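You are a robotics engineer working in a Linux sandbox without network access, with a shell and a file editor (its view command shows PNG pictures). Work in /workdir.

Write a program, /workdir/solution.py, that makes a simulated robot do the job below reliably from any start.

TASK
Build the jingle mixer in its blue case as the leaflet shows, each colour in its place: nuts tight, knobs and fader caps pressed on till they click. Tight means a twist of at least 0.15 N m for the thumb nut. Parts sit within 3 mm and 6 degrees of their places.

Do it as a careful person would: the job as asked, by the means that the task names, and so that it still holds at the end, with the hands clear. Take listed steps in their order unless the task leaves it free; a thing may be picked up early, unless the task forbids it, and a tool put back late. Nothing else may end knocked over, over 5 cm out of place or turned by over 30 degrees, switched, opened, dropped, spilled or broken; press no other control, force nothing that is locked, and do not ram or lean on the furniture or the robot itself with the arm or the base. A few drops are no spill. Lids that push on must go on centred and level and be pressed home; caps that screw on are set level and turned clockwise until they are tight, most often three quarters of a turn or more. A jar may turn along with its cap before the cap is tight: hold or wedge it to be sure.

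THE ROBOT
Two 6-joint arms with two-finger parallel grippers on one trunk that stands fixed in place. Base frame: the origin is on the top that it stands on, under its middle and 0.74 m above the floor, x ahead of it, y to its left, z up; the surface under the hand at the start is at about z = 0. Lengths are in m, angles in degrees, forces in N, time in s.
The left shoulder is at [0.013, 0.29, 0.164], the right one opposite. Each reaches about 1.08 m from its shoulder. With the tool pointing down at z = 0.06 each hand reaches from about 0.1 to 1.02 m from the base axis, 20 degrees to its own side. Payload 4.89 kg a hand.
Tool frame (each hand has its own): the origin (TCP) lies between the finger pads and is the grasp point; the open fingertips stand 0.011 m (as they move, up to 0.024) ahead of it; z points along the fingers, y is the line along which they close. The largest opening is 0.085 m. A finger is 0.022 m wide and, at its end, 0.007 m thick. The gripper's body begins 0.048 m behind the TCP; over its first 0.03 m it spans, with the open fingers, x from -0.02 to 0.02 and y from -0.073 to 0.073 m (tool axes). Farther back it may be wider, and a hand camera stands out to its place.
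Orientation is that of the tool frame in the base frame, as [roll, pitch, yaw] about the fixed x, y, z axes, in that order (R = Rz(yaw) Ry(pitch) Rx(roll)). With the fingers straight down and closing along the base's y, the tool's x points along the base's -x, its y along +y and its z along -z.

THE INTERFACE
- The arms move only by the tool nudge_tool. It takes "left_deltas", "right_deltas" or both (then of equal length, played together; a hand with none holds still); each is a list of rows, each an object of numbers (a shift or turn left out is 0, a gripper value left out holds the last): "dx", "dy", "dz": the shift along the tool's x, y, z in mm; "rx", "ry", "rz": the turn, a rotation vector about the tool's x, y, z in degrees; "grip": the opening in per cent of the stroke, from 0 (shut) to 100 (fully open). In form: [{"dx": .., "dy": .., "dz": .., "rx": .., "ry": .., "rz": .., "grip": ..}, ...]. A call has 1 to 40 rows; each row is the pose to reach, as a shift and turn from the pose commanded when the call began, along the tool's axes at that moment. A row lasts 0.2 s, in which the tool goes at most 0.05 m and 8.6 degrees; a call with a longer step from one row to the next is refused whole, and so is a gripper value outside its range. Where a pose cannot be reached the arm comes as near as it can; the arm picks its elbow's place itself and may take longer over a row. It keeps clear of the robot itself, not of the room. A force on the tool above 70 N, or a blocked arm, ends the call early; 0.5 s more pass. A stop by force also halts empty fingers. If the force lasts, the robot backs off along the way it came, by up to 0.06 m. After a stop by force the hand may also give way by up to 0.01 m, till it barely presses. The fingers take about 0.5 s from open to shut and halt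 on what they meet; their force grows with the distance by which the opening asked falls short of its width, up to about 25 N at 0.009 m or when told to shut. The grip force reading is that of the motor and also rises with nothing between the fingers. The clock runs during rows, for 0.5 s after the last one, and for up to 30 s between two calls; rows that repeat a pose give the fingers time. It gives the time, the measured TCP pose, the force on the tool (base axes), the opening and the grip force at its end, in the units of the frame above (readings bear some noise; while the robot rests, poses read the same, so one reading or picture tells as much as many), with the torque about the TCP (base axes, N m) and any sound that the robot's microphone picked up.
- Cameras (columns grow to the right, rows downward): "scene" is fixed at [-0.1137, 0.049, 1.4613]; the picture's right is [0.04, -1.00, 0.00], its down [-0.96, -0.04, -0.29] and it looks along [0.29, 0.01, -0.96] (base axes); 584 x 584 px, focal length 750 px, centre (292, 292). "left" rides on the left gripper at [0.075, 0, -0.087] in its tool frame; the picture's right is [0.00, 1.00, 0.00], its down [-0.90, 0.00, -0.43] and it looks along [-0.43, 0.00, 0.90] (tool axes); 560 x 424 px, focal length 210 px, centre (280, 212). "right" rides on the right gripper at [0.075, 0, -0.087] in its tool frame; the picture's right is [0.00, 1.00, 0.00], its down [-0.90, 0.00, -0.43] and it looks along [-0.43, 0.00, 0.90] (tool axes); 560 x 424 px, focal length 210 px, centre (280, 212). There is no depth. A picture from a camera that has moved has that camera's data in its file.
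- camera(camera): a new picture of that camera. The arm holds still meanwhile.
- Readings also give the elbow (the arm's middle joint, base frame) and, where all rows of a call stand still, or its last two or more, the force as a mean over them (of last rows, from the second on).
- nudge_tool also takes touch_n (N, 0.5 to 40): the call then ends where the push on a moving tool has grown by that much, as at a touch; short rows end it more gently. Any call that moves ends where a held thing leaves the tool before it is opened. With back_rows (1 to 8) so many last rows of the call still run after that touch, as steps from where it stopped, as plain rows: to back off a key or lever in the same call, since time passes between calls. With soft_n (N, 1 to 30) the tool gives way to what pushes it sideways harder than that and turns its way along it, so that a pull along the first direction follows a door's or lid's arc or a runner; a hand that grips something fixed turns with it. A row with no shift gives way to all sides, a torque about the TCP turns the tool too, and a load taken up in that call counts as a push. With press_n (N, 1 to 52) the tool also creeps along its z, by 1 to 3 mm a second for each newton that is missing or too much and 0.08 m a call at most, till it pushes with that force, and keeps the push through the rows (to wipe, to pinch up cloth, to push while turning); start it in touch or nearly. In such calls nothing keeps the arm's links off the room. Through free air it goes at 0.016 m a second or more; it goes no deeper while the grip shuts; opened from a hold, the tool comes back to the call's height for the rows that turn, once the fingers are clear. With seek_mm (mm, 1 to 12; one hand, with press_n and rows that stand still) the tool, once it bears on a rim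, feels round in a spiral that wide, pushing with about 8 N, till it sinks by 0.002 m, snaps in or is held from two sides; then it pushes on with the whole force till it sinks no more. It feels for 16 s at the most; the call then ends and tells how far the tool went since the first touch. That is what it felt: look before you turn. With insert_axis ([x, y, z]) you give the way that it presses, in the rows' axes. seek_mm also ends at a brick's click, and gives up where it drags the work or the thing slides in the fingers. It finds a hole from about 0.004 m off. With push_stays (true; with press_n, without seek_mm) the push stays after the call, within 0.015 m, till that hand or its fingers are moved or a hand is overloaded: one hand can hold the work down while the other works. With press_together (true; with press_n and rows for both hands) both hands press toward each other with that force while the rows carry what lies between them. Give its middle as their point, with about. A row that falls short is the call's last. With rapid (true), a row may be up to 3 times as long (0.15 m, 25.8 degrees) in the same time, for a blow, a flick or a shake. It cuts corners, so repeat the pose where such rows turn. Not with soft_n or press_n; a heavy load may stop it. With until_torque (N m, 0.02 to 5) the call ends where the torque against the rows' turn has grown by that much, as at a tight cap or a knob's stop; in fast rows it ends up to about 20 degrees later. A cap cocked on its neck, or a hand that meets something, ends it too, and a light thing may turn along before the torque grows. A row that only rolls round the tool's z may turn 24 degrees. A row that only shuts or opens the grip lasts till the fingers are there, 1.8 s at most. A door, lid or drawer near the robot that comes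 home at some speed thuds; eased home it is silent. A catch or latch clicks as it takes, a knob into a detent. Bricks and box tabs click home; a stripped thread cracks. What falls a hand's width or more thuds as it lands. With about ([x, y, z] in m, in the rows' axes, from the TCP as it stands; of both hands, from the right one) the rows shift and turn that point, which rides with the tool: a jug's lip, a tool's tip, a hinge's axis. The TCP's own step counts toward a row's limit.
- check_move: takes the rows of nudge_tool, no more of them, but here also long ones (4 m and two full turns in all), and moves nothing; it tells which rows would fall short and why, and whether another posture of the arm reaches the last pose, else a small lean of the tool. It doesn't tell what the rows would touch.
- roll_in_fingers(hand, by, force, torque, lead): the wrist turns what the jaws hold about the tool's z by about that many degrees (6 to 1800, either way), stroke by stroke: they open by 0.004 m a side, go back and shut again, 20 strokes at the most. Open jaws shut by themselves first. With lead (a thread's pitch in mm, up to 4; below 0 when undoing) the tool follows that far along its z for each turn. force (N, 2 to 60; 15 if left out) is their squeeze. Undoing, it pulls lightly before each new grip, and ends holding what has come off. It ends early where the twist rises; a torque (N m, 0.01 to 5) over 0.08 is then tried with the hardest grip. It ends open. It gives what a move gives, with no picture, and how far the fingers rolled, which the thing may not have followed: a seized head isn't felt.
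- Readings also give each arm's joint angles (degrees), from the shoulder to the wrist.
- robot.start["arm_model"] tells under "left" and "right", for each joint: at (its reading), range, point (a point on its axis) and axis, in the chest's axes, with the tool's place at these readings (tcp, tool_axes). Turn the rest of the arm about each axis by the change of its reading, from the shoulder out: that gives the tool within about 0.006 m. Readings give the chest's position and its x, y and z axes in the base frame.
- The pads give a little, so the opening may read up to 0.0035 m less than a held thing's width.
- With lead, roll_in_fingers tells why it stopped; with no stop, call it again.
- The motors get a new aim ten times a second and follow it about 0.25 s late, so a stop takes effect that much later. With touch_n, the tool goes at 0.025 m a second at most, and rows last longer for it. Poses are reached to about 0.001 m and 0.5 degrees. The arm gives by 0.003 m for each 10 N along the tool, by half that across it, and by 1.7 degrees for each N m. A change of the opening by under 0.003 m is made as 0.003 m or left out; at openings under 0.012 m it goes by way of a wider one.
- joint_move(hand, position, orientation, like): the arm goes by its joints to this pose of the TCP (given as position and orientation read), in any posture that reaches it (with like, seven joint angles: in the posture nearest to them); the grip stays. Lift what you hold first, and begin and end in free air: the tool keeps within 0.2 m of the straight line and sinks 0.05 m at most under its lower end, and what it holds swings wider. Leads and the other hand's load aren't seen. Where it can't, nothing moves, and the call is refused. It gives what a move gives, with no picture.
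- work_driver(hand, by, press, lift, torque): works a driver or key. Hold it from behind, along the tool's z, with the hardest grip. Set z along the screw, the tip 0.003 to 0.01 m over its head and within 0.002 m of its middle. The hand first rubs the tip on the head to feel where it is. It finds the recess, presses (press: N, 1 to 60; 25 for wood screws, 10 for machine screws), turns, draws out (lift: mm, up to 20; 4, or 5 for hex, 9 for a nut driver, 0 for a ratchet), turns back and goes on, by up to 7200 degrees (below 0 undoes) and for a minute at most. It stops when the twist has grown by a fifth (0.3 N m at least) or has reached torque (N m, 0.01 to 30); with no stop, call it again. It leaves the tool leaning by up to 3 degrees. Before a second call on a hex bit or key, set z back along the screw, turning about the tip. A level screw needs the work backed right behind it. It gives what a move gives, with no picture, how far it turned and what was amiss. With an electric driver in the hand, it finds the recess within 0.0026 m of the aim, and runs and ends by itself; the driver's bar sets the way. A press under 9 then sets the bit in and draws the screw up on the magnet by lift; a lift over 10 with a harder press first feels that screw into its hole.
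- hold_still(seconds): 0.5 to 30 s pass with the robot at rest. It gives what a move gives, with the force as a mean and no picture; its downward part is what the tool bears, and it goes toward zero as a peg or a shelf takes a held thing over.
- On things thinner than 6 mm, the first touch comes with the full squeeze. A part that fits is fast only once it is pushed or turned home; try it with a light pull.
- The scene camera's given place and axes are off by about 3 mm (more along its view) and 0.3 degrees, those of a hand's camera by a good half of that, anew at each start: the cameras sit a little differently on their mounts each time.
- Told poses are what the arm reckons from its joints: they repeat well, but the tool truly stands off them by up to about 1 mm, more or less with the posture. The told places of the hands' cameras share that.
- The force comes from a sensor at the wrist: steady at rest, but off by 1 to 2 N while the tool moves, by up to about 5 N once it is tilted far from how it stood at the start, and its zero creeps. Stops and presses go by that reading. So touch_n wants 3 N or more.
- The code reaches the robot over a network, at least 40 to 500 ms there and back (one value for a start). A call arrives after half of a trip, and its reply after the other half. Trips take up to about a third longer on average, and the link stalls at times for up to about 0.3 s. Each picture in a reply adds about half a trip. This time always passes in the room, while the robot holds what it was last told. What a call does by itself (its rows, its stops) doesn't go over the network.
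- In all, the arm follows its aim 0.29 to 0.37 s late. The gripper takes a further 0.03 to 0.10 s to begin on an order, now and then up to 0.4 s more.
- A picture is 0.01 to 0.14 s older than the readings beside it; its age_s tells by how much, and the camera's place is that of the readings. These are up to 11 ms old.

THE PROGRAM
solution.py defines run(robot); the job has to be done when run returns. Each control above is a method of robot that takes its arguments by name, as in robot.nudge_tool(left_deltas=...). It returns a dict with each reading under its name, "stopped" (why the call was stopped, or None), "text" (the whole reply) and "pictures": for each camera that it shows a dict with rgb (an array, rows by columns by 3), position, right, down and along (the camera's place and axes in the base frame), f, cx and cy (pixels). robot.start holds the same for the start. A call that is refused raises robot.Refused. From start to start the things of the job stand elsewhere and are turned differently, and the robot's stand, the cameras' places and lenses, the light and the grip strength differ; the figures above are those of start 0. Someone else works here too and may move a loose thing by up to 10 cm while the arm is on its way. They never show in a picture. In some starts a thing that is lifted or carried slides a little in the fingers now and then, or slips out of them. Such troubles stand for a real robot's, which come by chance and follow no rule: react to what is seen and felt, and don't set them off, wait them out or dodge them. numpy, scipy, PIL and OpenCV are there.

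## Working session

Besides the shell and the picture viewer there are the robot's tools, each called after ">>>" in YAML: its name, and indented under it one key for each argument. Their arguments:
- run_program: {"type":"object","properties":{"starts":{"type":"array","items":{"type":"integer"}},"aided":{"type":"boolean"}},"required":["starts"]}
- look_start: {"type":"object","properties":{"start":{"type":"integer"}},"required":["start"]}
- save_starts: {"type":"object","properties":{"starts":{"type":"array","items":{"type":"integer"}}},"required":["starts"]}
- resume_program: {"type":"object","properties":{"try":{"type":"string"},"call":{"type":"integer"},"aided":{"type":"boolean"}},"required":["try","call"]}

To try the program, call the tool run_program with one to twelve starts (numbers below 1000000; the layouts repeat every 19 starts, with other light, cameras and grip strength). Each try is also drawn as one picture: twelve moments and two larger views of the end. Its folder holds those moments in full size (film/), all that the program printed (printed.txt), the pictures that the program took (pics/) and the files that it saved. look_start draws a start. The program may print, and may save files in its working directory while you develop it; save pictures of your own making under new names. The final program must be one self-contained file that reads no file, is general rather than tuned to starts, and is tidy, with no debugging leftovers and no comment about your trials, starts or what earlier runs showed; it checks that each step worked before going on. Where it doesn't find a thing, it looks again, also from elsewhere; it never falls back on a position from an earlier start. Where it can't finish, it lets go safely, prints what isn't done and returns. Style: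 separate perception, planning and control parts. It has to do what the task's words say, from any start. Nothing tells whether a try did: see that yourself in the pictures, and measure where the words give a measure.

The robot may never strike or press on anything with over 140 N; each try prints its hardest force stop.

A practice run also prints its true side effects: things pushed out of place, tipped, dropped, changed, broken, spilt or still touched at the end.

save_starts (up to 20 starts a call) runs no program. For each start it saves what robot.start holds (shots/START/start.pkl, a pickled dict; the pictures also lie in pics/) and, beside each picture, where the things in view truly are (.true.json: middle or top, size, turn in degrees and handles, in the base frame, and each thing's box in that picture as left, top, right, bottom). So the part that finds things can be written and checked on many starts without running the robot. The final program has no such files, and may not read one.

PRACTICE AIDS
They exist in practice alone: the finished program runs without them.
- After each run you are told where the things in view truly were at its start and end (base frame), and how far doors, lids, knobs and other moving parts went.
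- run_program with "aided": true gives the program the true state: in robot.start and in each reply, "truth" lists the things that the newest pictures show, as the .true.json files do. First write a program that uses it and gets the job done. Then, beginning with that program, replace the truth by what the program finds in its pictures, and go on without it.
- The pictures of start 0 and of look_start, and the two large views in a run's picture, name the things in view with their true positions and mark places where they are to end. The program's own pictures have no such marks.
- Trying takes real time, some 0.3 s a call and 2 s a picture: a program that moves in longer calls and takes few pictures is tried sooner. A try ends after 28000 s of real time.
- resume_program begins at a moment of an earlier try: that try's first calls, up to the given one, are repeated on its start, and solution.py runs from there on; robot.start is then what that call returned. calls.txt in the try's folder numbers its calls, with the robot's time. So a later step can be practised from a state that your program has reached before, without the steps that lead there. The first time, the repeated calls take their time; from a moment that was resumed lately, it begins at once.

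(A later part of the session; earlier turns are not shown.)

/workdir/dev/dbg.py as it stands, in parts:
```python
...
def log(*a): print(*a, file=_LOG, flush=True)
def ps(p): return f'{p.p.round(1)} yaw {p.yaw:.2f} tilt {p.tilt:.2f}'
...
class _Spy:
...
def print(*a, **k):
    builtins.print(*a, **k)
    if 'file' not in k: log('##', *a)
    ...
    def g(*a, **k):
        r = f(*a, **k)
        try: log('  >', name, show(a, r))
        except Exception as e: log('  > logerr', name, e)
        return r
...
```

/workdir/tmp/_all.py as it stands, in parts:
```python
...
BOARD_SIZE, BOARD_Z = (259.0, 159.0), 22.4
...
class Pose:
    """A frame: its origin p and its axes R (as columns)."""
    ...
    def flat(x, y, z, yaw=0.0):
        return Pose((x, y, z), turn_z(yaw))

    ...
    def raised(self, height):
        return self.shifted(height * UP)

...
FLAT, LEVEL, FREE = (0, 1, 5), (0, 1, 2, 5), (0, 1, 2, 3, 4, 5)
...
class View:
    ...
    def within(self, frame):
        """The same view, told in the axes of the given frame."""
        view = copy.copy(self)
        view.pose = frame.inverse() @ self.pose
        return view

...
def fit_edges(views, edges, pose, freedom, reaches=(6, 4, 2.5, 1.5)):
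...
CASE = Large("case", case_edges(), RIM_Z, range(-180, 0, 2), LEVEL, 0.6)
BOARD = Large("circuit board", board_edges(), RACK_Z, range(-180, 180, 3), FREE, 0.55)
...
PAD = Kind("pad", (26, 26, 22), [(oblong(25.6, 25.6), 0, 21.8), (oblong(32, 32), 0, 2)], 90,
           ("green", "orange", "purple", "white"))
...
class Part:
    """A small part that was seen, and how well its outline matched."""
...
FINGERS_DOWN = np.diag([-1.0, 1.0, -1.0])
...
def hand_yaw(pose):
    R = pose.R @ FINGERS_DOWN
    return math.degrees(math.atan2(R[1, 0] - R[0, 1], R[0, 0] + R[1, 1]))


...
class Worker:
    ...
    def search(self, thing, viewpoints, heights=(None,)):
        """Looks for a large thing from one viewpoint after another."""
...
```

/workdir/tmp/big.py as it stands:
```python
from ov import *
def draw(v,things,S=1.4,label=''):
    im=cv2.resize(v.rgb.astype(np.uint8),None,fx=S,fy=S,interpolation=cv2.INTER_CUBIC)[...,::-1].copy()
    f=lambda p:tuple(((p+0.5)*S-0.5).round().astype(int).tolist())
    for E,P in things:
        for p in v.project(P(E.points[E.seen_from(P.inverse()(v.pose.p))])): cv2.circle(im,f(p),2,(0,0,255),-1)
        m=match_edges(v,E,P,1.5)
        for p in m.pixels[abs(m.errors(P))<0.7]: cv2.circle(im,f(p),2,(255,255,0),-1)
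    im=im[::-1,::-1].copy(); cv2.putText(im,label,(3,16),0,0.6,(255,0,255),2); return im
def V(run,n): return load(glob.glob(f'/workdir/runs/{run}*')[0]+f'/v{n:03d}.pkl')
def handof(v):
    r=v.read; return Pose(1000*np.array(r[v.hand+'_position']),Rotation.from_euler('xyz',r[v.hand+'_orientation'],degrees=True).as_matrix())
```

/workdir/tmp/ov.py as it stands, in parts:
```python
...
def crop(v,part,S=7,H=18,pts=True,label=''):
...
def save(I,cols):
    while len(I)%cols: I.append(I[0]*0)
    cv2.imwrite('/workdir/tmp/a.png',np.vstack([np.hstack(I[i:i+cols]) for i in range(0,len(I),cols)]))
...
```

>>> run_program:
  starts: [39,40,41,42,43,44,45,46,47,48,49,50]
  aided: true

```text
start 39: the program ran to its end; ended at 407 s after 240 calls; force stops 0; side effects: none; picture: runs/029_start39/film.png
truly, at the start (base frame, m): circuit board middle [0.334, 0.431, 0.032], turned -86.0 degrees; front panel middle [0.593, 0.41, 0.027], turned -4.0 degrees; green jingle pad middle [0.435, -0.222, 0.015], turned -90.0 degrees; orange jingle pad middle [0.439, -0.033, 0.011], turned 0.0 degrees; purple jingle pad middle [0.435, -0.286, 0.015], turned -90.0 degrees; white jingle pad middle [0.435, -0.158, 0.015], turned -90.0 degrees; thumb nut middle [0.375, -0.094, 0.011], turned -90.0 degrees; thumb nut middle [0.335, -0.071, 0.011], turned -16.0 degrees; thumb nut middle [0.373, -0.203, 0.011], turned 170.0 degrees; thumb nut middle [0.375, -0.286, 0.011], turned -90.0 degrees; red knob middle [0.485, -0.106, 0.01], turned 69.0 degrees; red knob middle [0.336, -0.218, 0.014], turned 89.0 degrees; blue knob middle [0.508, -0.258, 0.01], turned -171.0 degrees; blue knob middle [0.248, -0.127, 0.014], turned 29.0 degrees; yellow knob middle [0.318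, -0.14, 0.014], turned -90.0 degrees; yellow knob middle [0.318, -0.29, 0.014], turned -90.0 degrees
truly, at the end (base frame, m): circuit board middle [0.32, 0.11, 0.036], turned -90.0 degrees; front panel middle [0.593, 0.41, 0.027], turned -4.0 degrees; green jingle pad middle [0.317, 0.07, 0.034], turned 90.0 degrees; orange jingle pad middle [0.317, 0.027, 0.034], turned 0.0 degrees; purple jingle pad middle [0.275, 0.069, 0.034], turned -90.0 degrees; white jingle pad middle [0.18, -0.021, 0.011], turned 90.0 degrees; thumb nut middle [0.375, -0.094, 0.011], turned -90.0 degrees; thumb nut middle [0.335, -0.071, 0.011], turned -16.0 degrees; thumb nut middle [0.373, -0.203, 0.011], turned 170.0 degrees; thumb nut middle [0.375, -0.286, 0.011], turned -90.0 degrees; red knob middle [0.485, -0.106, 0.01], turned 69.0 degrees; red knob middle [0.336, -0.218, 0.014], turned 89.0 degrees; blue knob middle [0.508, -0.258, 0.01], turned -171.0 degrees; blue knob middle [0.248, -0.127, 0.014], turned 28.0 degrees; yellow knob middle [0.318, -0.14, 0.014], turned -90.0 degrees; yellow knob middle [0.318, -0.29, 0.014], turned -90.0 degrees
Setback: the pad has slid in the fingers.
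Setback: the mixer is no longer where it was.
Setback: the mixer is no longer where it was.
Setback: the mixer is no longer where it was.
Setback: the mixer is no longer where it was.
Setback: the mixer is no longer where it was.
Setback: the mixer is no longer where it was.
Stopped, because the mixer is no longer where it was. Not done: the jingle pads; the front panel; the thumb nuts; the knobs; the fader caps.

start 40: the program ran to its end; ended at 427 s after 244 calls; force stops 0; side effects: none; picture: runs/029_start40/film.png
truly, at the start (base frame, m): circuit board middle [0.315, 0.425, 0.032], turned -90.0 degrees; front panel middle [0.562, 0.428, 0.029], turned -7.0 degrees; green jingle pad middle [0.376, -0.229, 0.015], turned 50.0 degrees; orange jingle pad middle [0.45, -0.108, 0.015], turned -20.0 degrees; purple jingle pad middle [0.435, -0.286, 0.015], turned -90.0 degrees; white jingle pad middle [0.32, -0.24, 0.015], turned -93.0 degrees; thumb nut middle [0.375, -0.094, 0.011], turned -90.0 degrees; thumb nut middle [0.36, -0.162, 0.011], turned -94.0 degrees; thumb nut middle [0.463, -0.041, 0.007], turned 134.0 degrees; thumb nut middle [0.375, -0.286, 0.011], turned -90.0 degrees; red knob middle [0.318, -0.09, 0.014], turned -90.0 degrees; red knob middle [0.429, -0.223, 0.014], turned -73.0 degrees; blue knob middle [0.318, -0.19, 0.014], turned -90.0 degrees; yellow knob middle [0.492, -0.265, 0.01], turned -71.0 degrees; yellow knob middle [0.318, -0.29, 0.014], turned -90.0 degrees; blue fader cap middle [0.269, -0.074, 0.012], turned 174.0 degrees
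truly, at the end (base frame, m): circuit board middle [0.32, 0.109, 0.036], turned -90.0 degrees; front panel middle [0.562, 0.428, 0.029], turned -7.0 degrees; green jingle pad middle [0.316, 0.069, 0.034], turned 0.0 degrees; orange jingle pad middle [0.179, -0.02, 0.011], turned -180.0 degrees; purple jingle pad middle [0.435, -0.286, 0.015], turned -90.0 degrees; white jingle pad middle [0.32, -0.24, 0.015], turned -93.0 degrees; thumb nut middle [0.375, -0.094, 0.011], turned -90.0 degrees; thumb nut middle [0.36, -0.162, 0.011], turned -94.0 degrees; thumb nut middle [0.463, -0.041, 0.007], turned 134.0 degrees; thumb nut middle [0.375, -0.286, 0.011], turned -90.0 degrees; red knob middle [0.318, -0.09, 0.014], turned -90.0 degrees; red knob middle [0.429, -0.223, 0.014], turned -73.0 degrees; blue knob middle [0.318, -0.19, 0.014], turned -90.0 degrees; blue knob middle [0.184, -0.108, 0.01], turned -20.0 degrees; yellow knob middle [0.492, -0.265, 0.01], turned -71.0 degrees; yellow knob middle [0.318, -0.29, 0.014], turned -90.0 degrees
Setback: the pad has slid in the fingers.
Setback: the pad has slid in the fingers.
Setback: the pad has slid in the fingers.
Setback: the mixer is no longer where it was.
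Setback: the mixer is no longer where it was.
Setback: the mixer is no longer where it was.
Setback: the mixer is no longer where it was.
Setback: the mixer is no longer where it was.
Setback: the mixer is no longer where it was.
Stopped, because the mixer is no longer where it was. Not done: the jingle pads; the front panel; the thumb nuts; the knobs; the fader caps.

start 41: the program ran to its end; ended at 1018 s after 560 calls; force stops 0; side effects: none; picture: runs/029_start41/film.png
truly, at the start (base frame, m): circuit board middle [0.326, 0.386, 0.032], turned -91.0 degrees; front panel middle [0.521, 0.383, 0.029], turned -91.0 degrees; green jingle pad middle [0.435, -0.272, 0.015], turned -90.0 degrees; orange jingle pad middle [0.435, -0.144, 0.015], turned -90.0 degrees; purple jingle pad middle [0.435, -0.336, 0.015], turned -90.0 degrees; white jingle pad middle [0.506, -0.27, 0.011], turned -141.0 degrees; thumb nut middle [0.375, -0.144, 0.011], turned -90.0 degrees; thumb nut middle [0.428, -0.197, 0.011], turned -124.0 degrees; thumb nut middle [0.375, -0.272, 0.011], turned -90.0 degrees; thumb nut middle [0.375, -0.336, 0.011], turned -90.0 degrees; red knob middle [0.318, -0.14, 0.014], turned -90.0 degrees; red knob middle [0.32, -0.226, 0.014], turned -26.0 degrees; blue knob middle [0.373, -0.206, 0.014], turned -24.0 degrees; blue knob middle [0.2, -0.068, 0.01], turned -62.0 degrees; yellow knob middle [0.318, -0.19, 0.014], turned -90.0 degrees; yellow knob middle [0.318, -0.34, 0.014], turned -90.0 degrees
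truly, at the end (base frame, m): circuit board middle [0.319, 0.061, 0.036], turned -90.0 degrees; front panel middle [0.319, 0.06, 0.047], turned -91.0 degrees; green jingle pad middle [0.315, 0.021, 0.034], turned 179.0 degrees; orange jingle pad middle [0.315, -0.021, 0.034], turned 180.0 degrees; purple jingle pad middle [0.273, 0.021, 0.034], turned 90.0 degrees; white jingle pad middle [0.273, -0.021, 0.034], turned 0.0 degrees; thumb nut middle [0.386, 0.176, 0.044], turned -120.0 degrees; thumb nut middle [0.385, -0.058, 0.044], turned -153.0 degrees; thumb nut middle [0.251, -0.057, 0.044], turned -168.0 degrees; thumb nut middle [0.252, 0.177, 0.044], turned -18.0 degrees; red knob middle [0.37, 0.14, 0.048], turned -31.0 degrees; red knob middle [0.33, 0.141, 0.048], turned 4.0 degrees; blue knob middle [0.329, 0.103, 0.048], turned 4.0 degrees; blue knob middle [0.369, 0.102, 0.048], turned -32.0 degrees; yellow knob middle [0.329, 0.065, 0.048], turned -61.0 degrees; yellow knob middle [0.369, 0.064, 0.048], turned -45.0 degrees
Setback: the mixer is no longer where it was.
Setback: the mixer is no longer where it was.
Setback: the mixer is no longer where it was.
Setback: the right arm was stopped: stopped in row 9 (right hand): the held thing left the tool; the commanded pose is now the measured one.
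The mixer is built.

start 42: the program ran to its end; ended at 368 s after 221 calls; force stops 0; side effects: none; picture: runs/029_start42/film.png
truly, at the start (base frame, m): circuit board middle [0.265, 0.375, 0.032], turned -90.0 degrees; front panel middle [0.497, 0.391, 0.029], turned 62.0 degrees; green jingle pad middle [0.385, -0.272, 0.015], turned -90.0 degrees; orange jingle pad middle [0.378, -0.13, 0.015], turned 76.0 degrees; purple jingle pad middle [0.385, -0.336, 0.015], turned -90.0 degrees; white jingle pad middle [0.385, -0.208, 0.015], turned -90.0 degrees; thumb nut middle [0.312, -0.132, 0.011], turned -95.0 degrees; thumb nut middle [0.325, -0.208, 0.011], turned -90.0 degrees; thumb nut middle [0.465, -0.259, 0.007], turned -137.0 degrees; thumb nut middle [0.325, -0.336, 0.011], turned -90.0 degrees; red knob middle [0.268, -0.14, 0.014], turned -90.0 degrees; red knob middle [0.335, -0.283, 0.014], turned -62.0 degrees; blue knob middle [0.28, -0.273, 0.014], turned -144.0 degrees; blue knob middle [0.092, -0.076, 0.01], turned -11.0 degrees; yellow knob middle [0.268, -0.19, 0.014], turned -90.0 degrees; yellow knob middle [0.268, -0.34, 0.014], turned -90.0 degrees
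truly, at the end (base frame, m): circuit board middle [0.27, 0.061, 0.036], turned -90.0 degrees; front panel middle [0.497, 0.391, 0.029], turned 62.0 degrees; green jingle pad middle [0.267, 0.021, 0.034], turned 180.0 degrees; orange jingle pad middle [0.266, -0.021, 0.034], turned -90.0 degrees; white jingle pad middle [0.5, -0.321, 0.011], turned -45.0 degrees; thumb nut middle [0.312, -0.132, 0.011], turned -95.0 degrees; thumb nut middle [0.325, -0.208, 0.011], turned -90.0 degrees; thumb nut middle [0.465, -0.259, 0.007], turned -137.0 degrees; thumb nut middle [0.325, -0.336, 0.011], turned -90.0 degrees; red knob middle [0.268, -0.14, 0.014], turned -90.0 degrees; red knob middle [0.335, -0.283, 0.014], turned -62.0 degrees; blue knob middle [0.28, -0.273, 0.014], turned -144.0 degrees; blue knob middle [0.092, -0.076, 0.01], turned -11.0 degrees; yellow knob middle [0.268, -0.19, 0.014], turned -90.0 degrees; yellow knob middle [0.268, -0.34, 0.014], turned -90.0 degrees; red fader cap middle [0.211, -0.261, 0.012], turned -15.0 degrees
Setback: the mixer is no longer where it was.
Setback: the mixer is no longer where it was.
Setback: the mixer is no longer where it was.
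Setback: the mixer is no longer where it was.
Setback: the mixer is no longer where it was.
Setback: the mixer is no longer where it was.
Stopped, because the mixer is no longer where it was. Not done: the jingle pads; the front panel; the thumb nuts; the knobs; the fader caps.

start 43: the program ran to its end; ended at 362 s after 225 calls; force stops 0; side effects: none; picture: runs/029_start43/film.png
truly, at the start (base frame, m): circuit board middle [0.265, 0.425, 0.032], turned -90.0 degrees; front panel middle [0.46, 0.425, 0.029], turned -90.0 degrees; green jingle pad middle [0.385, -0.222, 0.015], turned -90.0 degrees; orange jingle pad middle [0.394, -0.099, 0.015], turned 14.0 degrees; purple jingle pad middle [0.385, -0.286, 0.015], turned -90.0 degrees; white jingle pad middle [0.385, -0.158, 0.015], turned -90.0 degrees; thumb nut middle [0.325, -0.094, 0.011], turned -90.0 degrees; thumb nut middle [0.459, -0.233, 0.007], turned -114.0 degrees; thumb nut middle [0.342, -0.205, 0.011], turned 92.0 degrees; thumb nut middle [0.325, -0.286, 0.011], turned -90.0 degrees; red knob middle [0.268, -0.09, 0.014], turned -90.0 degrees; red knob middle [0.286, -0.214, 0.014], turned -17.0 degrees; blue knob middle [0.331, -0.142, 0.014], turned 90.0 degrees; yellow knob middle [0.268, -0.14, 0.014], turned -90.0 degrees; yellow knob middle [0.268, -0.29, 0.014], turned -90.0 degrees; blue fader cap middle [0.196, -0.132, 0.012], turned -6.0 degrees
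truly, at the end (base frame, m): circuit board middle [0.271, 0.109, 0.036], turned -90.0 degrees; front panel middle [0.46, 0.425, 0.029], turned -90.0 degrees; green jingle pad middle [0.267, 0.069, 0.034], turned -179.0 degrees; orange jingle pad middle [0.266, 0.028, 0.034], turned -90.0 degrees; purple jingle pad middle [0.225, 0.069, 0.034], turned 91.0 degrees; white jingle pad middle [0.481, -0.301, 0.011], turned 0.0 degrees; thumb nut middle [0.325, -0.094, 0.011], turned -90.0 degrees; thumb nut middle [0.459, -0.233, 0.007], turned -114.0 degrees; thumb nut middle [0.342, -0.205, 0.011], turned 92.0 degrees; thumb nut middle [0.325, -0.286, 0.011], turned -90.0 degrees; red knob middle [0.268, -0.09, 0.014], turned -90.0 degrees; red knob middle [0.286, -0.214, 0.014], turned -17.0 degrees; blue knob middle [0.331, -0.142, 0.014], turned 90.0 degrees; yellow knob middle [0.268, -0.14, 0.014], turned -90.0 degrees; yellow knob middle [0.268, -0.29, 0.014], turned -90.0 degrees; blue fader cap middle [0.196, -0.132, 0.012], turned -6.0 degrees
Setback: the mixer is no longer where it was.
Setback: the pad has slid in the fingers.
Setback: the mixer is no longer where it was.
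Setback: the mixer is no longer where it was.
Setback: the mixer is no longer where it was.
Setback: the mixer is no longer where it was.
Stopped, because the mixer is no longer where it was. Not done: the jingle pads; the front panel; the thumb nuts; the knobs; the fader caps.

start 44: the program ran to its end; ended at 1007 s after 586 calls; force stops 0; side effects: none; picture: runs/029_start44/film.png
truly, at the start (base frame, m): circuit board middle [0.219, 0.383, 0.032], turned -90.0 degrees; front panel middle [0.414, 0.385, 0.029], turned -90.0 degrees; green jingle pad middle [0.35, -0.26, 0.015], turned 148.0 degrees; orange jingle pad middle [0.335, -0.144, 0.015], turned -90.0 degrees; purple jingle pad middle [0.335, -0.336, 0.015], turned -90.0 degrees; white jingle pad middle [0.335, -0.208, 0.015], turned -90.0 degrees; thumb nut middle [0.285, -0.166, 0.011], turned -91.0 degrees; thumb nut middle [0.275, -0.208, 0.011], turned -90.0 degrees; thumb nut middle [0.275, -0.272, 0.011], turned -90.0 degrees; thumb nut middle [0.275, -0.336, 0.011], turned -90.0 degrees; red knob middle [0.218, -0.14, 0.014], turned -90.0 degrees; red knob middle [0.218, -0.29, 0.014], turned -90.0 degrees; blue knob middle [0.387, -0.154, 0.01], turned -137.0 degrees; blue knob middle [-0.025, -0.167, 0.01], turned 130.0 degrees; yellow knob middle [0.411, -0.307, 0.01], turned 100.0 degrees; yellow knob middle [0.218, -0.34, 0.014], turned -90.0 degrees
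truly, at the end (base frame, m): circuit board middle [0.221, 0.059, 0.036], turned -90.0 degrees; front panel middle [0.221, 0.058, 0.047], turned -90.0 degrees; green jingle pad middle [0.217, 0.019, 0.034], turned 0.0 degrees; orange jingle pad middle [0.217, -0.023, 0.034], turned 180.0 degrees; purple jingle pad middle [0.175, 0.019, 0.034], turned -90.0 degrees; white jingle pad middle [0.175, -0.023, 0.034], turned 180.0 degrees; thumb nut middle [0.154, 0.176, 0.044], turned -45.0 degrees; thumb nut middle [0.287, -0.059, 0.044], turned -100.0 degrees; thumb nut middle [0.288, 0.175, 0.044], turned -106.0 degrees; thumb nut middle [0.153, -0.058, 0.044], turned -148.0 degrees; red knob middle [0.271, 0.139, 0.048], turned -30.0 degrees; red knob middle [0.231, 0.139, 0.048], turned -18.0 degrees; blue knob middle [0.231, 0.101, 0.048], turned -92.0 degrees; blue knob middle [0.271, 0.101, 0.048], turned 158.0 degrees; yellow knob middle [0.231, 0.063, 0.048], turned 129.0 degrees; yellow knob middle [0.271, 0.063, 0.048], turned -62.0 degrees
Setback: there is no way to the case with the circuit board.
Setback: the left arm was stopped: stopped in row 9 (left hand): the held thing left the tool; the commanded pose is now the measured one.
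Setback: the hand could not get at a yellow knob.
The mixer is built.

start 45: the program ran to its end; ended at 427 s after 268 calls; force stops 0; side effects: none; picture: runs/029_start45/film.png
truly, at the start (base frame, m): circuit board middle [0.227, 0.473, 0.032], turned -94.0 degrees; front panel middle [0.473, 0.428, 0.028], turned -8.0 degrees; green jingle pad middle [0.411, -0.204, 0.011], turned 97.0 degrees; orange jingle pad middle [0.335, -0.094, 0.015], turned -90.0 degrees; purple jingle pad middle [0.335, -0.286, 0.015], turned -90.0 degrees; white jingle pad middle [0.335, -0.158, 0.015], turned -90.0 degrees; thumb nut middle [0.354, -0.232, 0.011], turned 162.0 degrees; thumb nut middle [0.35, -0.04, 0.007], turned 40.0 degrees; thumb nut middle [0.275, -0.222, 0.011], turned -90.0 degrees; thumb nut middle [0.275, -0.286, 0.011], turned -90.0 degrees; red knob middle [0.268, -0.096, 0.014], turned -67.0 degrees; red knob middle [0.278, -0.159, 0.014], turned 75.0 degrees; blue knob middle [0.217, -0.228, 0.014], turned -179.0 degrees; blue knob middle [0.138, -0.105, 0.014], turned -161.0 degrees; yellow knob middle [0.312, -0.216, 0.014], turned 168.0 degrees; yellow knob middle [0.218, -0.29, 0.014], turned -90.0 degrees
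truly, at the end (base frame, m): circuit board middle [0.22, 0.11, 0.036], turned -90.0 degrees; front panel middle [0.466, 0.615, 0.027], turned 0.0 degrees; green jingle pad middle [0.217, 0.07, 0.034], turned -90.0 degrees; orange jingle pad middle [0.216, 0.028, 0.034], turned 180.0 degrees; purple jingle pad middle [0.174, 0.07, 0.034], turned 90.0 degrees; white jingle pad middle [0.361, -0.401, 0.011], turned -89.0 degrees; thumb nut middle [0.353, -0.231, 0.011], turned 163.0 degrees; thumb nut middle [0.33, -0.036, 0.007], turned 104.0 degrees; thumb nut middle [0.274, -0.222, 0.011], turned -90.0 degrees; thumb nut middle [0.274, -0.286, 0.011], turned -90.0 degrees; red knob middle [0.266, -0.096, 0.014], turned -67.0 degrees; red knob middle [0.277, -0.159, 0.014], turned 75.0 degrees; blue knob middle [0.216, -0.228, 0.014], turned -179.0 degrees; blue knob middle [0.136, -0.105, 0.014], turned -161.0 degrees; yellow knob middle [0.311, -0.215, 0.014], turned 169.0 degrees; yellow knob middle [0.217, -0.29, 0.014], turned -90.0 degrees
Setback: there is no way to the case with the circuit board.
Setback: the left arm was stopped: stopped in row 8 (left hand): the held thing left the tool; the commanded pose is now the measured one.
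Setback: the pad has slid in the fingers.
Setback: the mixer is no longer where it was.
Setback: the mixer is no longer where it was.
Setback: the mixer is no longer where it was.
Setback: the mixer is no longer where it was.
Setback: the pad has slid in the fingers.
Setback: the mixer is no longer where it was.
Stopped, because the mixer is no longer where it was. Not done: the jingle pads; the front panel; the thumb nuts; the knobs; the fader caps.

start 46: the program ran to its end; ended at 1116 s after 525 calls; force stops 0; side effects: none; picture: runs/029_start46/film.png
truly, at the start (base frame, m): circuit board middle [0.315, 0.425, 0.032], turned -90.0 degrees; front panel middle [0.531, 0.419, 0.029], turned 86.0 degrees; green jingle pad middle [0.515, -0.236, 0.011], turned -70.0 degrees; orange jingle pad middle [0.349, -0.257, 0.015], turned -105.0 degrees; purple jingle pad middle [0.456, -0.296, 0.015], turned -89.0 degrees; white jingle pad middle [0.468, -0.185, 0.015], turned 3.0 degrees; thumb nut middle [0.386, -0.091, 0.011], turned -34.0 degrees; thumb nut middle [0.476, -0.126, 0.011], turned 109.0 degrees; thumb nut middle [0.394, -0.233, 0.011], turned -89.0 degrees; thumb nut middle [0.396, -0.297, 0.011], turned -89.0 degrees; red knob middle [0.334, -0.103, 0.014], turned -89.0 degrees; red knob middle [0.443, -0.25, 0.014], turned -4.0 degrees; blue knob middle [0.336, -0.203, 0.014], turned -89.0 degrees; blue knob middle [0.258, -0.162, 0.014], turned -84.0 degrees; yellow knob middle [0.335, -0.153, 0.014], turned -89.0 degrees; yellow knob middle [0.339, -0.303, 0.014], turned -89.0 degrees
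truly, at the end (base frame, m): circuit board middle [0.317, 0.108, 0.036], turned -90.0 degrees; front panel middle [0.317, 0.108, 0.047], turned -90.0 degrees; green jingle pad middle [0.313, 0.068, 0.034], turned 180.0 degrees; orange jingle pad middle [0.314, 0.026, 0.034], turned 180.0 degrees; purple jingle pad middle [0.272, 0.069, 0.034], turned 90.0 degrees; white jingle pad middle [0.271, 0.026, 0.034], turned 180.0 degrees; thumb nut middle [0.385, -0.009, 0.044], turned -116.0 degrees; thumb nut middle [0.385, 0.225, 0.044], turned 113.0 degrees; thumb nut middle [0.251, 0.226, 0.044], turned -24.0 degrees; thumb nut middle [0.251, -0.008, 0.044], turned -81.0 degrees; red knob middle [0.367, 0.188, 0.048], turned -28.0 degrees; red knob middle [0.327, 0.188, 0.048], turned 71.0 degrees; blue knob middle [0.367, 0.15, 0.048], turned -62.0 degrees; blue knob middle [0.327, 0.15, 0.048], turned 12.0 degrees; yellow knob middle [0.327, 0.112, 0.048], turned -61.0 degrees; yellow knob middle [0.367, 0.112, 0.048], turned -43.0 degrees
Setback: the fingers missed the pad.
Setback: the mixer is no longer where it was.
The mixer is built.

start 47: the program ran to its end; ended at 403 s after 224 calls; force stops 0; side effects: none; picture: runs/029_start47/film.png
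truly, at the start (base frame, m): circuit board middle [0.265, 0.375, 0.032], turned -90.0 degrees; front panel middle [0.549, 0.382, 0.027], turned 114.0 degrees; green jingle pad middle [0.385, -0.272, 0.015], turned -90.0 degrees; orange jingle pad middle [0.447, -0.29, 0.011], turned 71.0 degrees; purple jingle pad middle [0.385, -0.336, 0.015], turned -90.0 degrees; white jingle pad middle [0.379, -0.217, 0.015], turned 0.0 degrees; thumb nut middle [0.316, -0.22, 0.011], turned -146.0 degrees; thumb nut middle [0.373, -0.142, 0.011], turned -22.0 degrees; thumb nut middle [0.341, -0.29, 0.011], turned 5.0 degrees; thumb nut middle [0.325, -0.336, 0.011], turned -90.0 degrees; red knob middle [0.436, -0.238, 0.01], turned -13.0 degrees; red knob middle [0.283, -0.29, 0.014], turned 99.0 degrees; blue knob middle [0.268, -0.24, 0.014], turned -90.0 degrees; blue knob middle [0.232, -0.137, 0.014], turned 83.0 degrees; yellow knob middle [0.268, -0.19, 0.014], turned -90.0 degrees; yellow knob middle [0.268, -0.34, 0.014], turned -90.0 degrees
truly, at the end (base frame, m): circuit board middle [0.269, 0.06, 0.036], turned -90.0 degrees; front panel middle [0.549, 0.382, 0.027], turned 114.0 degrees; green jingle pad middle [0.265, 0.02, 0.034], turned 180.0 degrees; orange jingle pad middle [0.264, -0.022, 0.034], turned 0.0 degrees; purple jingle pad middle [0.223, 0.02, 0.034], turned -90.0 degrees; white jingle pad middle [0.48, -0.301, 0.011], turned 180.0 degrees; thumb nut middle [0.316, -0.22, 0.011], turned -146.0 degrees; thumb nut middle [0.373, -0.142, 0.011], turned -22.0 degrees; thumb nut middle [0.341, -0.29, 0.011], turned 5.0 degrees; thumb nut middle [0.325, -0.336, 0.011], turned -90.0 degrees; red knob middle [0.436, -0.238, 0.01], turned -13.0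 degrees; red knob middle [0.283, -0.29, 0.014], turned 99.0 degrees; blue knob middle [0.268, -0.24, 0.014], turned -90.0 degrees; blue knob middle [0.232, -0.137, 0.014], turned 83.0 degrees; yellow knob middle [0.268, -0.19, 0.014], turned -90.0 degrees; yellow knob middle [0.268, -0.34, 0.014], turned -90.0 degrees
Setback: the mixer is no longer where it was.
Setback: the mixer is no longer where it was.
Setback: the mixer is no longer where it was.
Setback: the mixer is no longer where it was.
Setback: the mixer is no longer where it was.
Setback: the mixer is no longer where it was.
Stopped, because the mixer is no longer where it was. Not done: the jingle pads; the front panel; the thumb nuts; the knobs; the fader caps.

start 48: the program ran to its end; ended at 1172 s after 691 calls; force stops 0; side effects: none; picture: runs/029_start48/film.png
truly, at the start (base frame, m): circuit board middle [0.265, 0.425, 0.032], turned -90.0 degrees; front panel middle [0.46, 0.425, 0.029], turned -90.0 degrees; green jingle pad middle [0.398, -0.184, 0.015], turned -51.0 degrees; orange jingle pad middle [0.401, -0.105, 0.015], turned -162.0 degrees; purple jingle pad middle [0.385, -0.286, 0.015], turned -90.0 degrees; white jingle pad middle [0.462, -0.269, 0.011], turned -146.0 degrees; thumb nut middle [0.325, -0.094, 0.011], turned -90.0 degrees; thumb nut middle [0.325, -0.158, 0.011], turned -90.0 degrees; thumb nut middle [0.335, -0.232, 0.011], turned -74.0 degrees; thumb nut middle [0.325, -0.286, 0.011], turned -90.0 degrees; red knob middle [0.268, -0.09, 0.014], turned -90.0 degrees; red knob middle [0.285, -0.234, 0.014], turned -161.0 degrees; blue knob middle [0.268, -0.19, 0.014], turned -90.0 degrees; blue knob middle [0.23, -0.099, 0.014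], turned 171.0 degrees; yellow knob middle [0.268, -0.14, 0.014], turned -90.0 degrees; yellow knob middle [0.268, -0.29, 0.014], turned -90.0 degrees
truly, at the end (base frame, m): circuit board middle [0.267, 0.106, 0.036], turned -89.0 degrees; front panel middle [0.267, 0.107, 0.047], turned -89.0 degrees; green jingle pad middle [0.264, 0.066, 0.034], turned -179.0 degrees; orange jingle pad middle [0.264, 0.025, 0.034], turned 1.0 degrees; purple jingle pad middle [0.222, 0.066, 0.034], turned -89.0 degrees; white jingle pad middle [0.222, 0.023, 0.034], turned -179.0 degrees; thumb nut middle [0.198, 0.222, 0.044], turned -12.0 degrees; thumb nut middle [0.336, -0.01, 0.044], turned -98.0 degrees; thumb nut middle [0.332, 0.224, 0.044], turned -72.0 degrees; thumb nut middle [0.202, -0.012, 0.044], turned -73.0 degrees; red knob middle [0.315, 0.187, 0.048], turned -29.0 degrees; red knob middle [0.275, 0.186, 0.048], turned -81.0 degrees; blue knob middle [0.276, 0.148, 0.048], turned -61.0 degrees; blue knob middle [0.316, 0.149, 0.048], turned -157.0 degrees; yellow knob middle [0.317, 0.111, 0.048], turned -44.0 degrees; yellow knob middle [0.277, 0.11, 0.048], turned -17.0 degrees
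Setback: the mixer is no longer where it was.
Setback: the mixer is no longer where it was.
Setback: the mixer is no longer where it was.
Setback: the mixer is no longer where it was.
Setback: the fingers met something beside the fader cap.
Setback: the fingers missed the fader cap.
Setback: the fingers missed the fader cap.
Setback: the fingers missed the fader cap.
Setback: the fingers missed the fader cap.
Setback: the fingers missed the fader cap.
Stopped, because the fingers missed the fader cap. Not done: the fader caps.

start 49: the program ran to its end; ended at 404 s after 262 calls; force stops 0; side effects: none; picture: runs/029_start49/film.png
truly, at the start (base frame, m): circuit board middle [0.347, 0.402, 0.032], turned -92.0 degrees; front panel middle [0.594, 0.384, 0.029], turned 59.0 degrees; green jingle pad middle [0.503, -0.32, 0.011], turned -156.0 degrees; orange jingle pad middle [0.375, -0.144, 0.015], turned 137.0 degrees; purple jingle pad middle [0.435, -0.336, 0.015], turned -90.0 degrees; white jingle pad middle [0.373, -0.275, 0.015], turned 160.0 degrees; thumb nut middle [0.456, -0.088, 0.007], turned 51.0 degrees; thumb nut middle [0.431, -0.15, 0.011], turned -18.0 degrees; thumb nut middle [0.384, -0.2, 0.011], turned -118.0 degrees; thumb nut middle [0.375, -0.336, 0.011], turned -90.0 degrees; red knob middle [0.42, -0.287, 0.014], turned 154.0 degrees; red knob middle [0.318, -0.29, 0.014], turned -90.0 degrees; blue knob middle [0.322, -0.143, 0.014], turned 144.0 degrees; blue knob middle [0.175, -0.143, 0.01], turned -123.0 degrees; yellow knob middle [0.457, -0.227, 0.014], turned -106.0 degrees; yellow knob middle [0.318, -0.34, 0.014], turned -90.0 degrees
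truly, at the end (base frame, m): circuit board middle [0.319, 0.06, 0.036], turned -90.0 degrees; front panel middle [0.594, 0.384, 0.029], turned 59.0 degrees; green jingle pad middle [0.314, 0.019, 0.034], turned 0.0 degrees; orange jingle pad middle [0.315, -0.023, 0.034], turned 0.0 degrees; purple jingle pad middle [0.273, 0.019, 0.034], turned 90.0 degrees; white jingle pad middle [0.18, -0.021, 0.011], turned -90.0 degrees; thumb nut middle [0.456, -0.088, 0.007], turned 51.0 degrees; thumb nut middle [0.431, -0.15, 0.011], turned -18.0 degrees; thumb nut middle [0.384, -0.2, 0.011], turned -118.0 degrees; thumb nut middle [0.375, -0.336, 0.011], turned -90.0 degrees; red knob middle [0.42, -0.287, 0.014], turned 154.0 degrees; red knob middle [0.318, -0.29, 0.014], turned -90.0 degrees; blue knob middle [0.322, -0.143, 0.014], turned 144.0 degrees; blue knob middle [0.175, -0.143, 0.01], turned -123.0 degrees; yellow knob middle [0.457, -0.227, 0.014], turned -106.0 degrees; yellow knob middle [0.318, -0.34, 0.014], turned -90.0 degrees
Setback: the fingers missed the pad.
Setback: the pad has slid in the fingers.
Setback: the mixer is no longer where it was.
Setback: the mixer is no longer where it was.
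Setback: the mixer is no longer where it was.
Setback: the mixer is no longer where it was.
Setback: the mixer is no longer where it was.
Setback: the mixer is no longer where it was.
Stopped, because the mixer is no longer where it was. Not done: the jingle pads; the front panel; the thumb nuts; the knobs; the fader caps.

start 50: the program ran to its end; ended at 368 s after 241 calls; force stops 0; side effects: none; picture: runs/029_start50/film.png
truly, at the start (base frame, m): circuit board middle [0.275, 0.38, 0.032], turned -88.0 degrees; front panel middle [0.47, 0.385, 0.029], turned -88.0 degrees; green jingle pad middle [0.37, -0.274, 0.015], turned -99.0 degrees; orange jingle pad middle [0.385, -0.144, 0.015], turned -90.0 degrees; purple jingle pad middle [0.385, -0.336, 0.015], turned -90.0 degrees; white jingle pad middle [0.462, -0.267, 0.011], turned 122.0 degrees; thumb nut middle [0.319, -0.156, 0.011], turned 90.0 degrees; thumb nut middle [0.316, -0.199, 0.011], turned -138.0 degrees; thumb nut middle [0.325, -0.272, 0.011], turned -90.0 degrees; thumb nut middle [0.325, -0.336, 0.011], turned -90.0 degrees; red knob middle [0.461, -0.317, 0.01], turned 153.0 degrees; red knob middle [0.372, -0.216, 0.014], turned 150.0 degrees; blue knob middle [0.268, -0.24, 0.014], turned -90.0 degrees; blue knob middle [0.229, -0.122, 0.014], turned -34.0 degrees; yellow knob middle [0.268, -0.19, 0.014], turned -90.0 degrees; yellow knob middle [0.268, -0.34, 0.014], turned -90.0 degrees
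truly, at the end (base frame, m): circuit board middle [0.269, 0.06, 0.036], turned -90.0 degrees; front panel middle [0.47, 0.385, 0.029], turned -88.0 degrees; green jingle pad middle [0.265, 0.019, 0.034], turned 180.0 degrees; orange jingle pad middle [0.265, -0.023, 0.034], turned 180.0 degrees; purple jingle pad middle [0.223, 0.019, 0.034], turned -90.0 degrees; white jingle pad middle [0.48, -0.38, 0.011], turned -90.0 degrees; thumb nut middle [0.319, -0.156, 0.011], turned 90.0 degrees; thumb nut middle [0.316, -0.199, 0.011], turned -138.0 degrees; thumb nut middle [0.325, -0.272, 0.011], turned -90.0 degrees; thumb nut middle [0.325, -0.336, 0.011], turned -90.0 degrees; red knob middle [0.461, -0.317, 0.01], turned 153.0 degrees; red knob middle [0.372, -0.216, 0.014], turned 150.0 degrees; blue knob middle [0.268, -0.24, 0.014], turned -90.0 degrees; blue knob middle [0.229, -0.122, 0.014], turned -34.0 degrees; yellow knob middle [0.268, -0.19, 0.014], turned -90.0 degrees; yellow knob middle [0.268, -0.34, 0.014], turned -90.0 degrees
Setback: the mixer is no longer where it was.
Setback: the mixer is no longer where it was.
Setback: the mixer is no longer where it was.
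Setback: the mixer is no longer where it was.
Setback: the mixer is no longer where it was.
Setback: the mixer is no longer where it was.
Stopped, because the mixer is no longer where it was. Not done: the jingle pads; the front panel; the thumb nuts; the knobs; the fader caps.
```

```bash
cd /workdir/tmp; cat >> big.py <<'E'
import re
def events(batch,pat):
    "yield (run, line index, lines, number of last camera call) for log lines that match"
    for d in sorted(glob.glob(f'/workdir/runs/{batch}*')):
        L=open(d+'/log.txt').read().split('\n'); n=None
        for i,l in enumerate(L):
            if ' camera ' in l: n=int(l.split()[0])
            if re.search(pat,l): yield d.split('/')[-1],i,L,n
def nums(s): return [float(x) for x in re.findall(r'-?\d+\.?\d*',s)]
def lastdeck(L,i):
    l=next(l for l in L[i::-1] if '> note_deck' in l); a=nums(l); return Pose.flat(*a[:4])
E
cat > t17.py <<'E'
from big import *
I=[];seen=set()
for r,i,L,n in events('029','> note_deck \(False'):
    if r in seen: continue
    seen.add(r); v=V(r,n); D=lastdeck(L,i); g=fit_edges([v],BOARD.edges,D.raised(BOARD_Z),FLAT,(5,3,2,1.5)); c=fit_edges([v],CASE.edges,D,FLAT,(5,3,2,1.5))
    print(r,n,ps(D),'|',ps(g.pose),round(g.share,2),g.count,'|',ps(c.pose),round(c.share,2),c.count)
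    if len(I)<2: I.append(draw(v,[(BOARD.edges,g.pose)],label=f'{r} {n}'))
save(I,2); import shutil; shutil.copy('a.png','b.png')
I=[]
for r,i,L,n in events('029','## Setback: the pad has slid'):
    v=V(r,n); print(r,n,L[i-1].replace('array',''),[(t['centre'],t['yaw'],t['tilt']) for t in tr(v,'pad') if t['centre'][2]>.04], handof(v).p, round(hand_yaw(handof(v))))
    w=v.within(handof(v)); I.append(crop(w,Part(PAD,'red',Pose(nums(L[i-1])[:3],FINGERS_DOWN)),3,45,label=f'{r[-2:]} {n}'))
save(I,5)
E
python t17.py
```

```text
029_start39 149 [321.  108.7   0. ] yaw -90.5 tilt 0.0 | [320.  108.9  22.4] yaw -90.1 tilt 0.0 0.26 56 | [320.8 110.3   0. ] yaw -90.0 tilt 0.0 0.56 54
029_start40 150 [319.4 109.    0. ] yaw -90.0 tilt 0.0 | [320.1 109.   22.4] yaw -90.0 tilt 0.0 0.28 62 | [320.5 110.6   0. ] yaw -90.1 tilt 0.0 0.53 48
029_start41 128 [321.3  58.6   0. ] yaw -90.0 tilt 0.0 | [321.   59.1  22.4] yaw -89.8 tilt 0.0 0.28 59 | [320.9  60.5   0. ] yaw -90.1 tilt 0.0 0.69 66
029_start42 130 [271.   60.4   0. ] yaw -90.2 tilt 0.0 | [269.2  60.5  22.4] yaw -90.1 tilt 0.0 0.24 52 | [270.2  62.1   0. ] yaw -90.7 tilt 0.0 0.46 43
029_start43 134 [270.7 109.6   0. ] yaw -90.0 tilt 0.0 | [271.  109.3  22.4] yaw -90.3 tilt 0.0 0.23 50 | [269.7 110.8   0. ] yaw -90.3 tilt 0.0 0.61 57
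029_start45 154 [221.2 108.5   0. ] yaw -90.5 tilt 0.0 | [221.1 108.4  22.4] yaw -90.6 tilt 0.0 0.28 101 | [221.1 109.4   0. ] yaw -90.2 tilt 0.0 0.72 94
029_start46 147 [318.5 108.9   0. ] yaw -90.1 tilt 0.0 | [318.3 108.8  22.4] yaw -90.0 tilt 0.0 0.31 66 | [319.3 110.5   0. ] yaw -90.4 tilt 0.0 0.78 74
029_start47 133 [267.8  58.8   0. ] yaw -90.0 tilt 0.0 | [267.5  59.1  22.4] yaw -89.8 tilt 0.0 0.28 60 | [269.6  59.5   0. ] yaw -90.0 tilt 0.0 0.56 53
029_start48 99 [269.2 109.8   0. ] yaw -90.0 tilt 0.0 | [269.7 109.9  22.4] yaw -90.0 tilt 0.0 0.33 73 | [269.9 111.7   0. ] yaw -90.8 tilt 0.0 0.38 34
029_start49 171 [318.7  59.4   0. ] yaw -90.0 tilt 0.0 | [318.4  59.7  22.4] yaw -89.9 tilt 0.0 0.33 71 | [319.9  61.1   0. ] yaw -90.4 tilt 0.0 0.58 53
029_start50 135 [267.   58.5   0. ] yaw -90.0 tilt 0.0 | [268.1  58.7  22.4] yaw -89.8 tilt 0.0 0.22 49 | [268.8  60.2   0. ] yaw -89.9 tilt 0.0 0.64 60
029_start39 83   > held_pose ('pad', ([ 0.17,  0.  , 33.5 ]), (([1.19, 0.  , 0.  ]), 0.26, 8)) [([0.319, 0.07, 0.052], 178.0, 0)] [318.3  70.   74.7] -90
029_start40 84   > held_pose ('pad', ([ 0.4,  0. , 33.5]), (([0.85, 0.  , 0.  ]), 0.37, 11)) [([0.316, 0.07, 0.054], -90.0, 0)] [316.1  69.7  76.1] -90
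029_start40 101   > held_pose ('pad', ([-0.05,  0.  , 33.6 ]), (([0.98, 0.  , 0.  ]), 0.34, 10)) [([0.316, 0.07, 0.053], 180.0, 0)] [315.9  70.7  76. ] -90
029_start40 118   > held_pose ('pad', ([ 0.12,  0.  , 33.8 ]), (([0.71, 0.  , 0.  ]), 0.3, 9)) [([0.316, 0.07, 0.053], 90.0, 0)] [316.4  70.1  75.1] -90
029_start43 151   > held_pose ('pad', ([-0.54,  0.  , 33.9 ]), (([3.43, 0.  , 0.  ]), 0.64, 18)) [([0.225, 0.028, 0.049], 0.0, 1)] [224.7  29.2  76.2] -90
029_start45 103   > held_pose ('pad', ([ 0.74,  0.  , 34.  ]), (([-2.6,  0. ,  0. ]), 0.52, 15)) [([0.217, 0.069, 0.053], 0.0, 1)] [216.2  69.2  76.1] 0
029_start45 243   > held_pose ('pad', ([ 0. ,  0. , 34.7]), (([2.24, 0.  , 0.  ]), 0.17, 5)) [([0.149, -0.174, 0.051], 0.0, 1)] [ 148.8 -175.1   76.9] 90
029_start49 107   > held_pose ('pad', ([ 0.05, -0.  , 34.1 ]), (([-0.19,  0.  ,  0.  ]), 0.2, 6)) [([0.316, 0.019, 0.054], 90.0, 1)] [315.9  20.3  76.5] -90/workdir/tmp/t17.py:3: SyntaxWarning: invalid escape sequence '\('
  for r,i,L,n in events('029','> note_deck \(False'):
```

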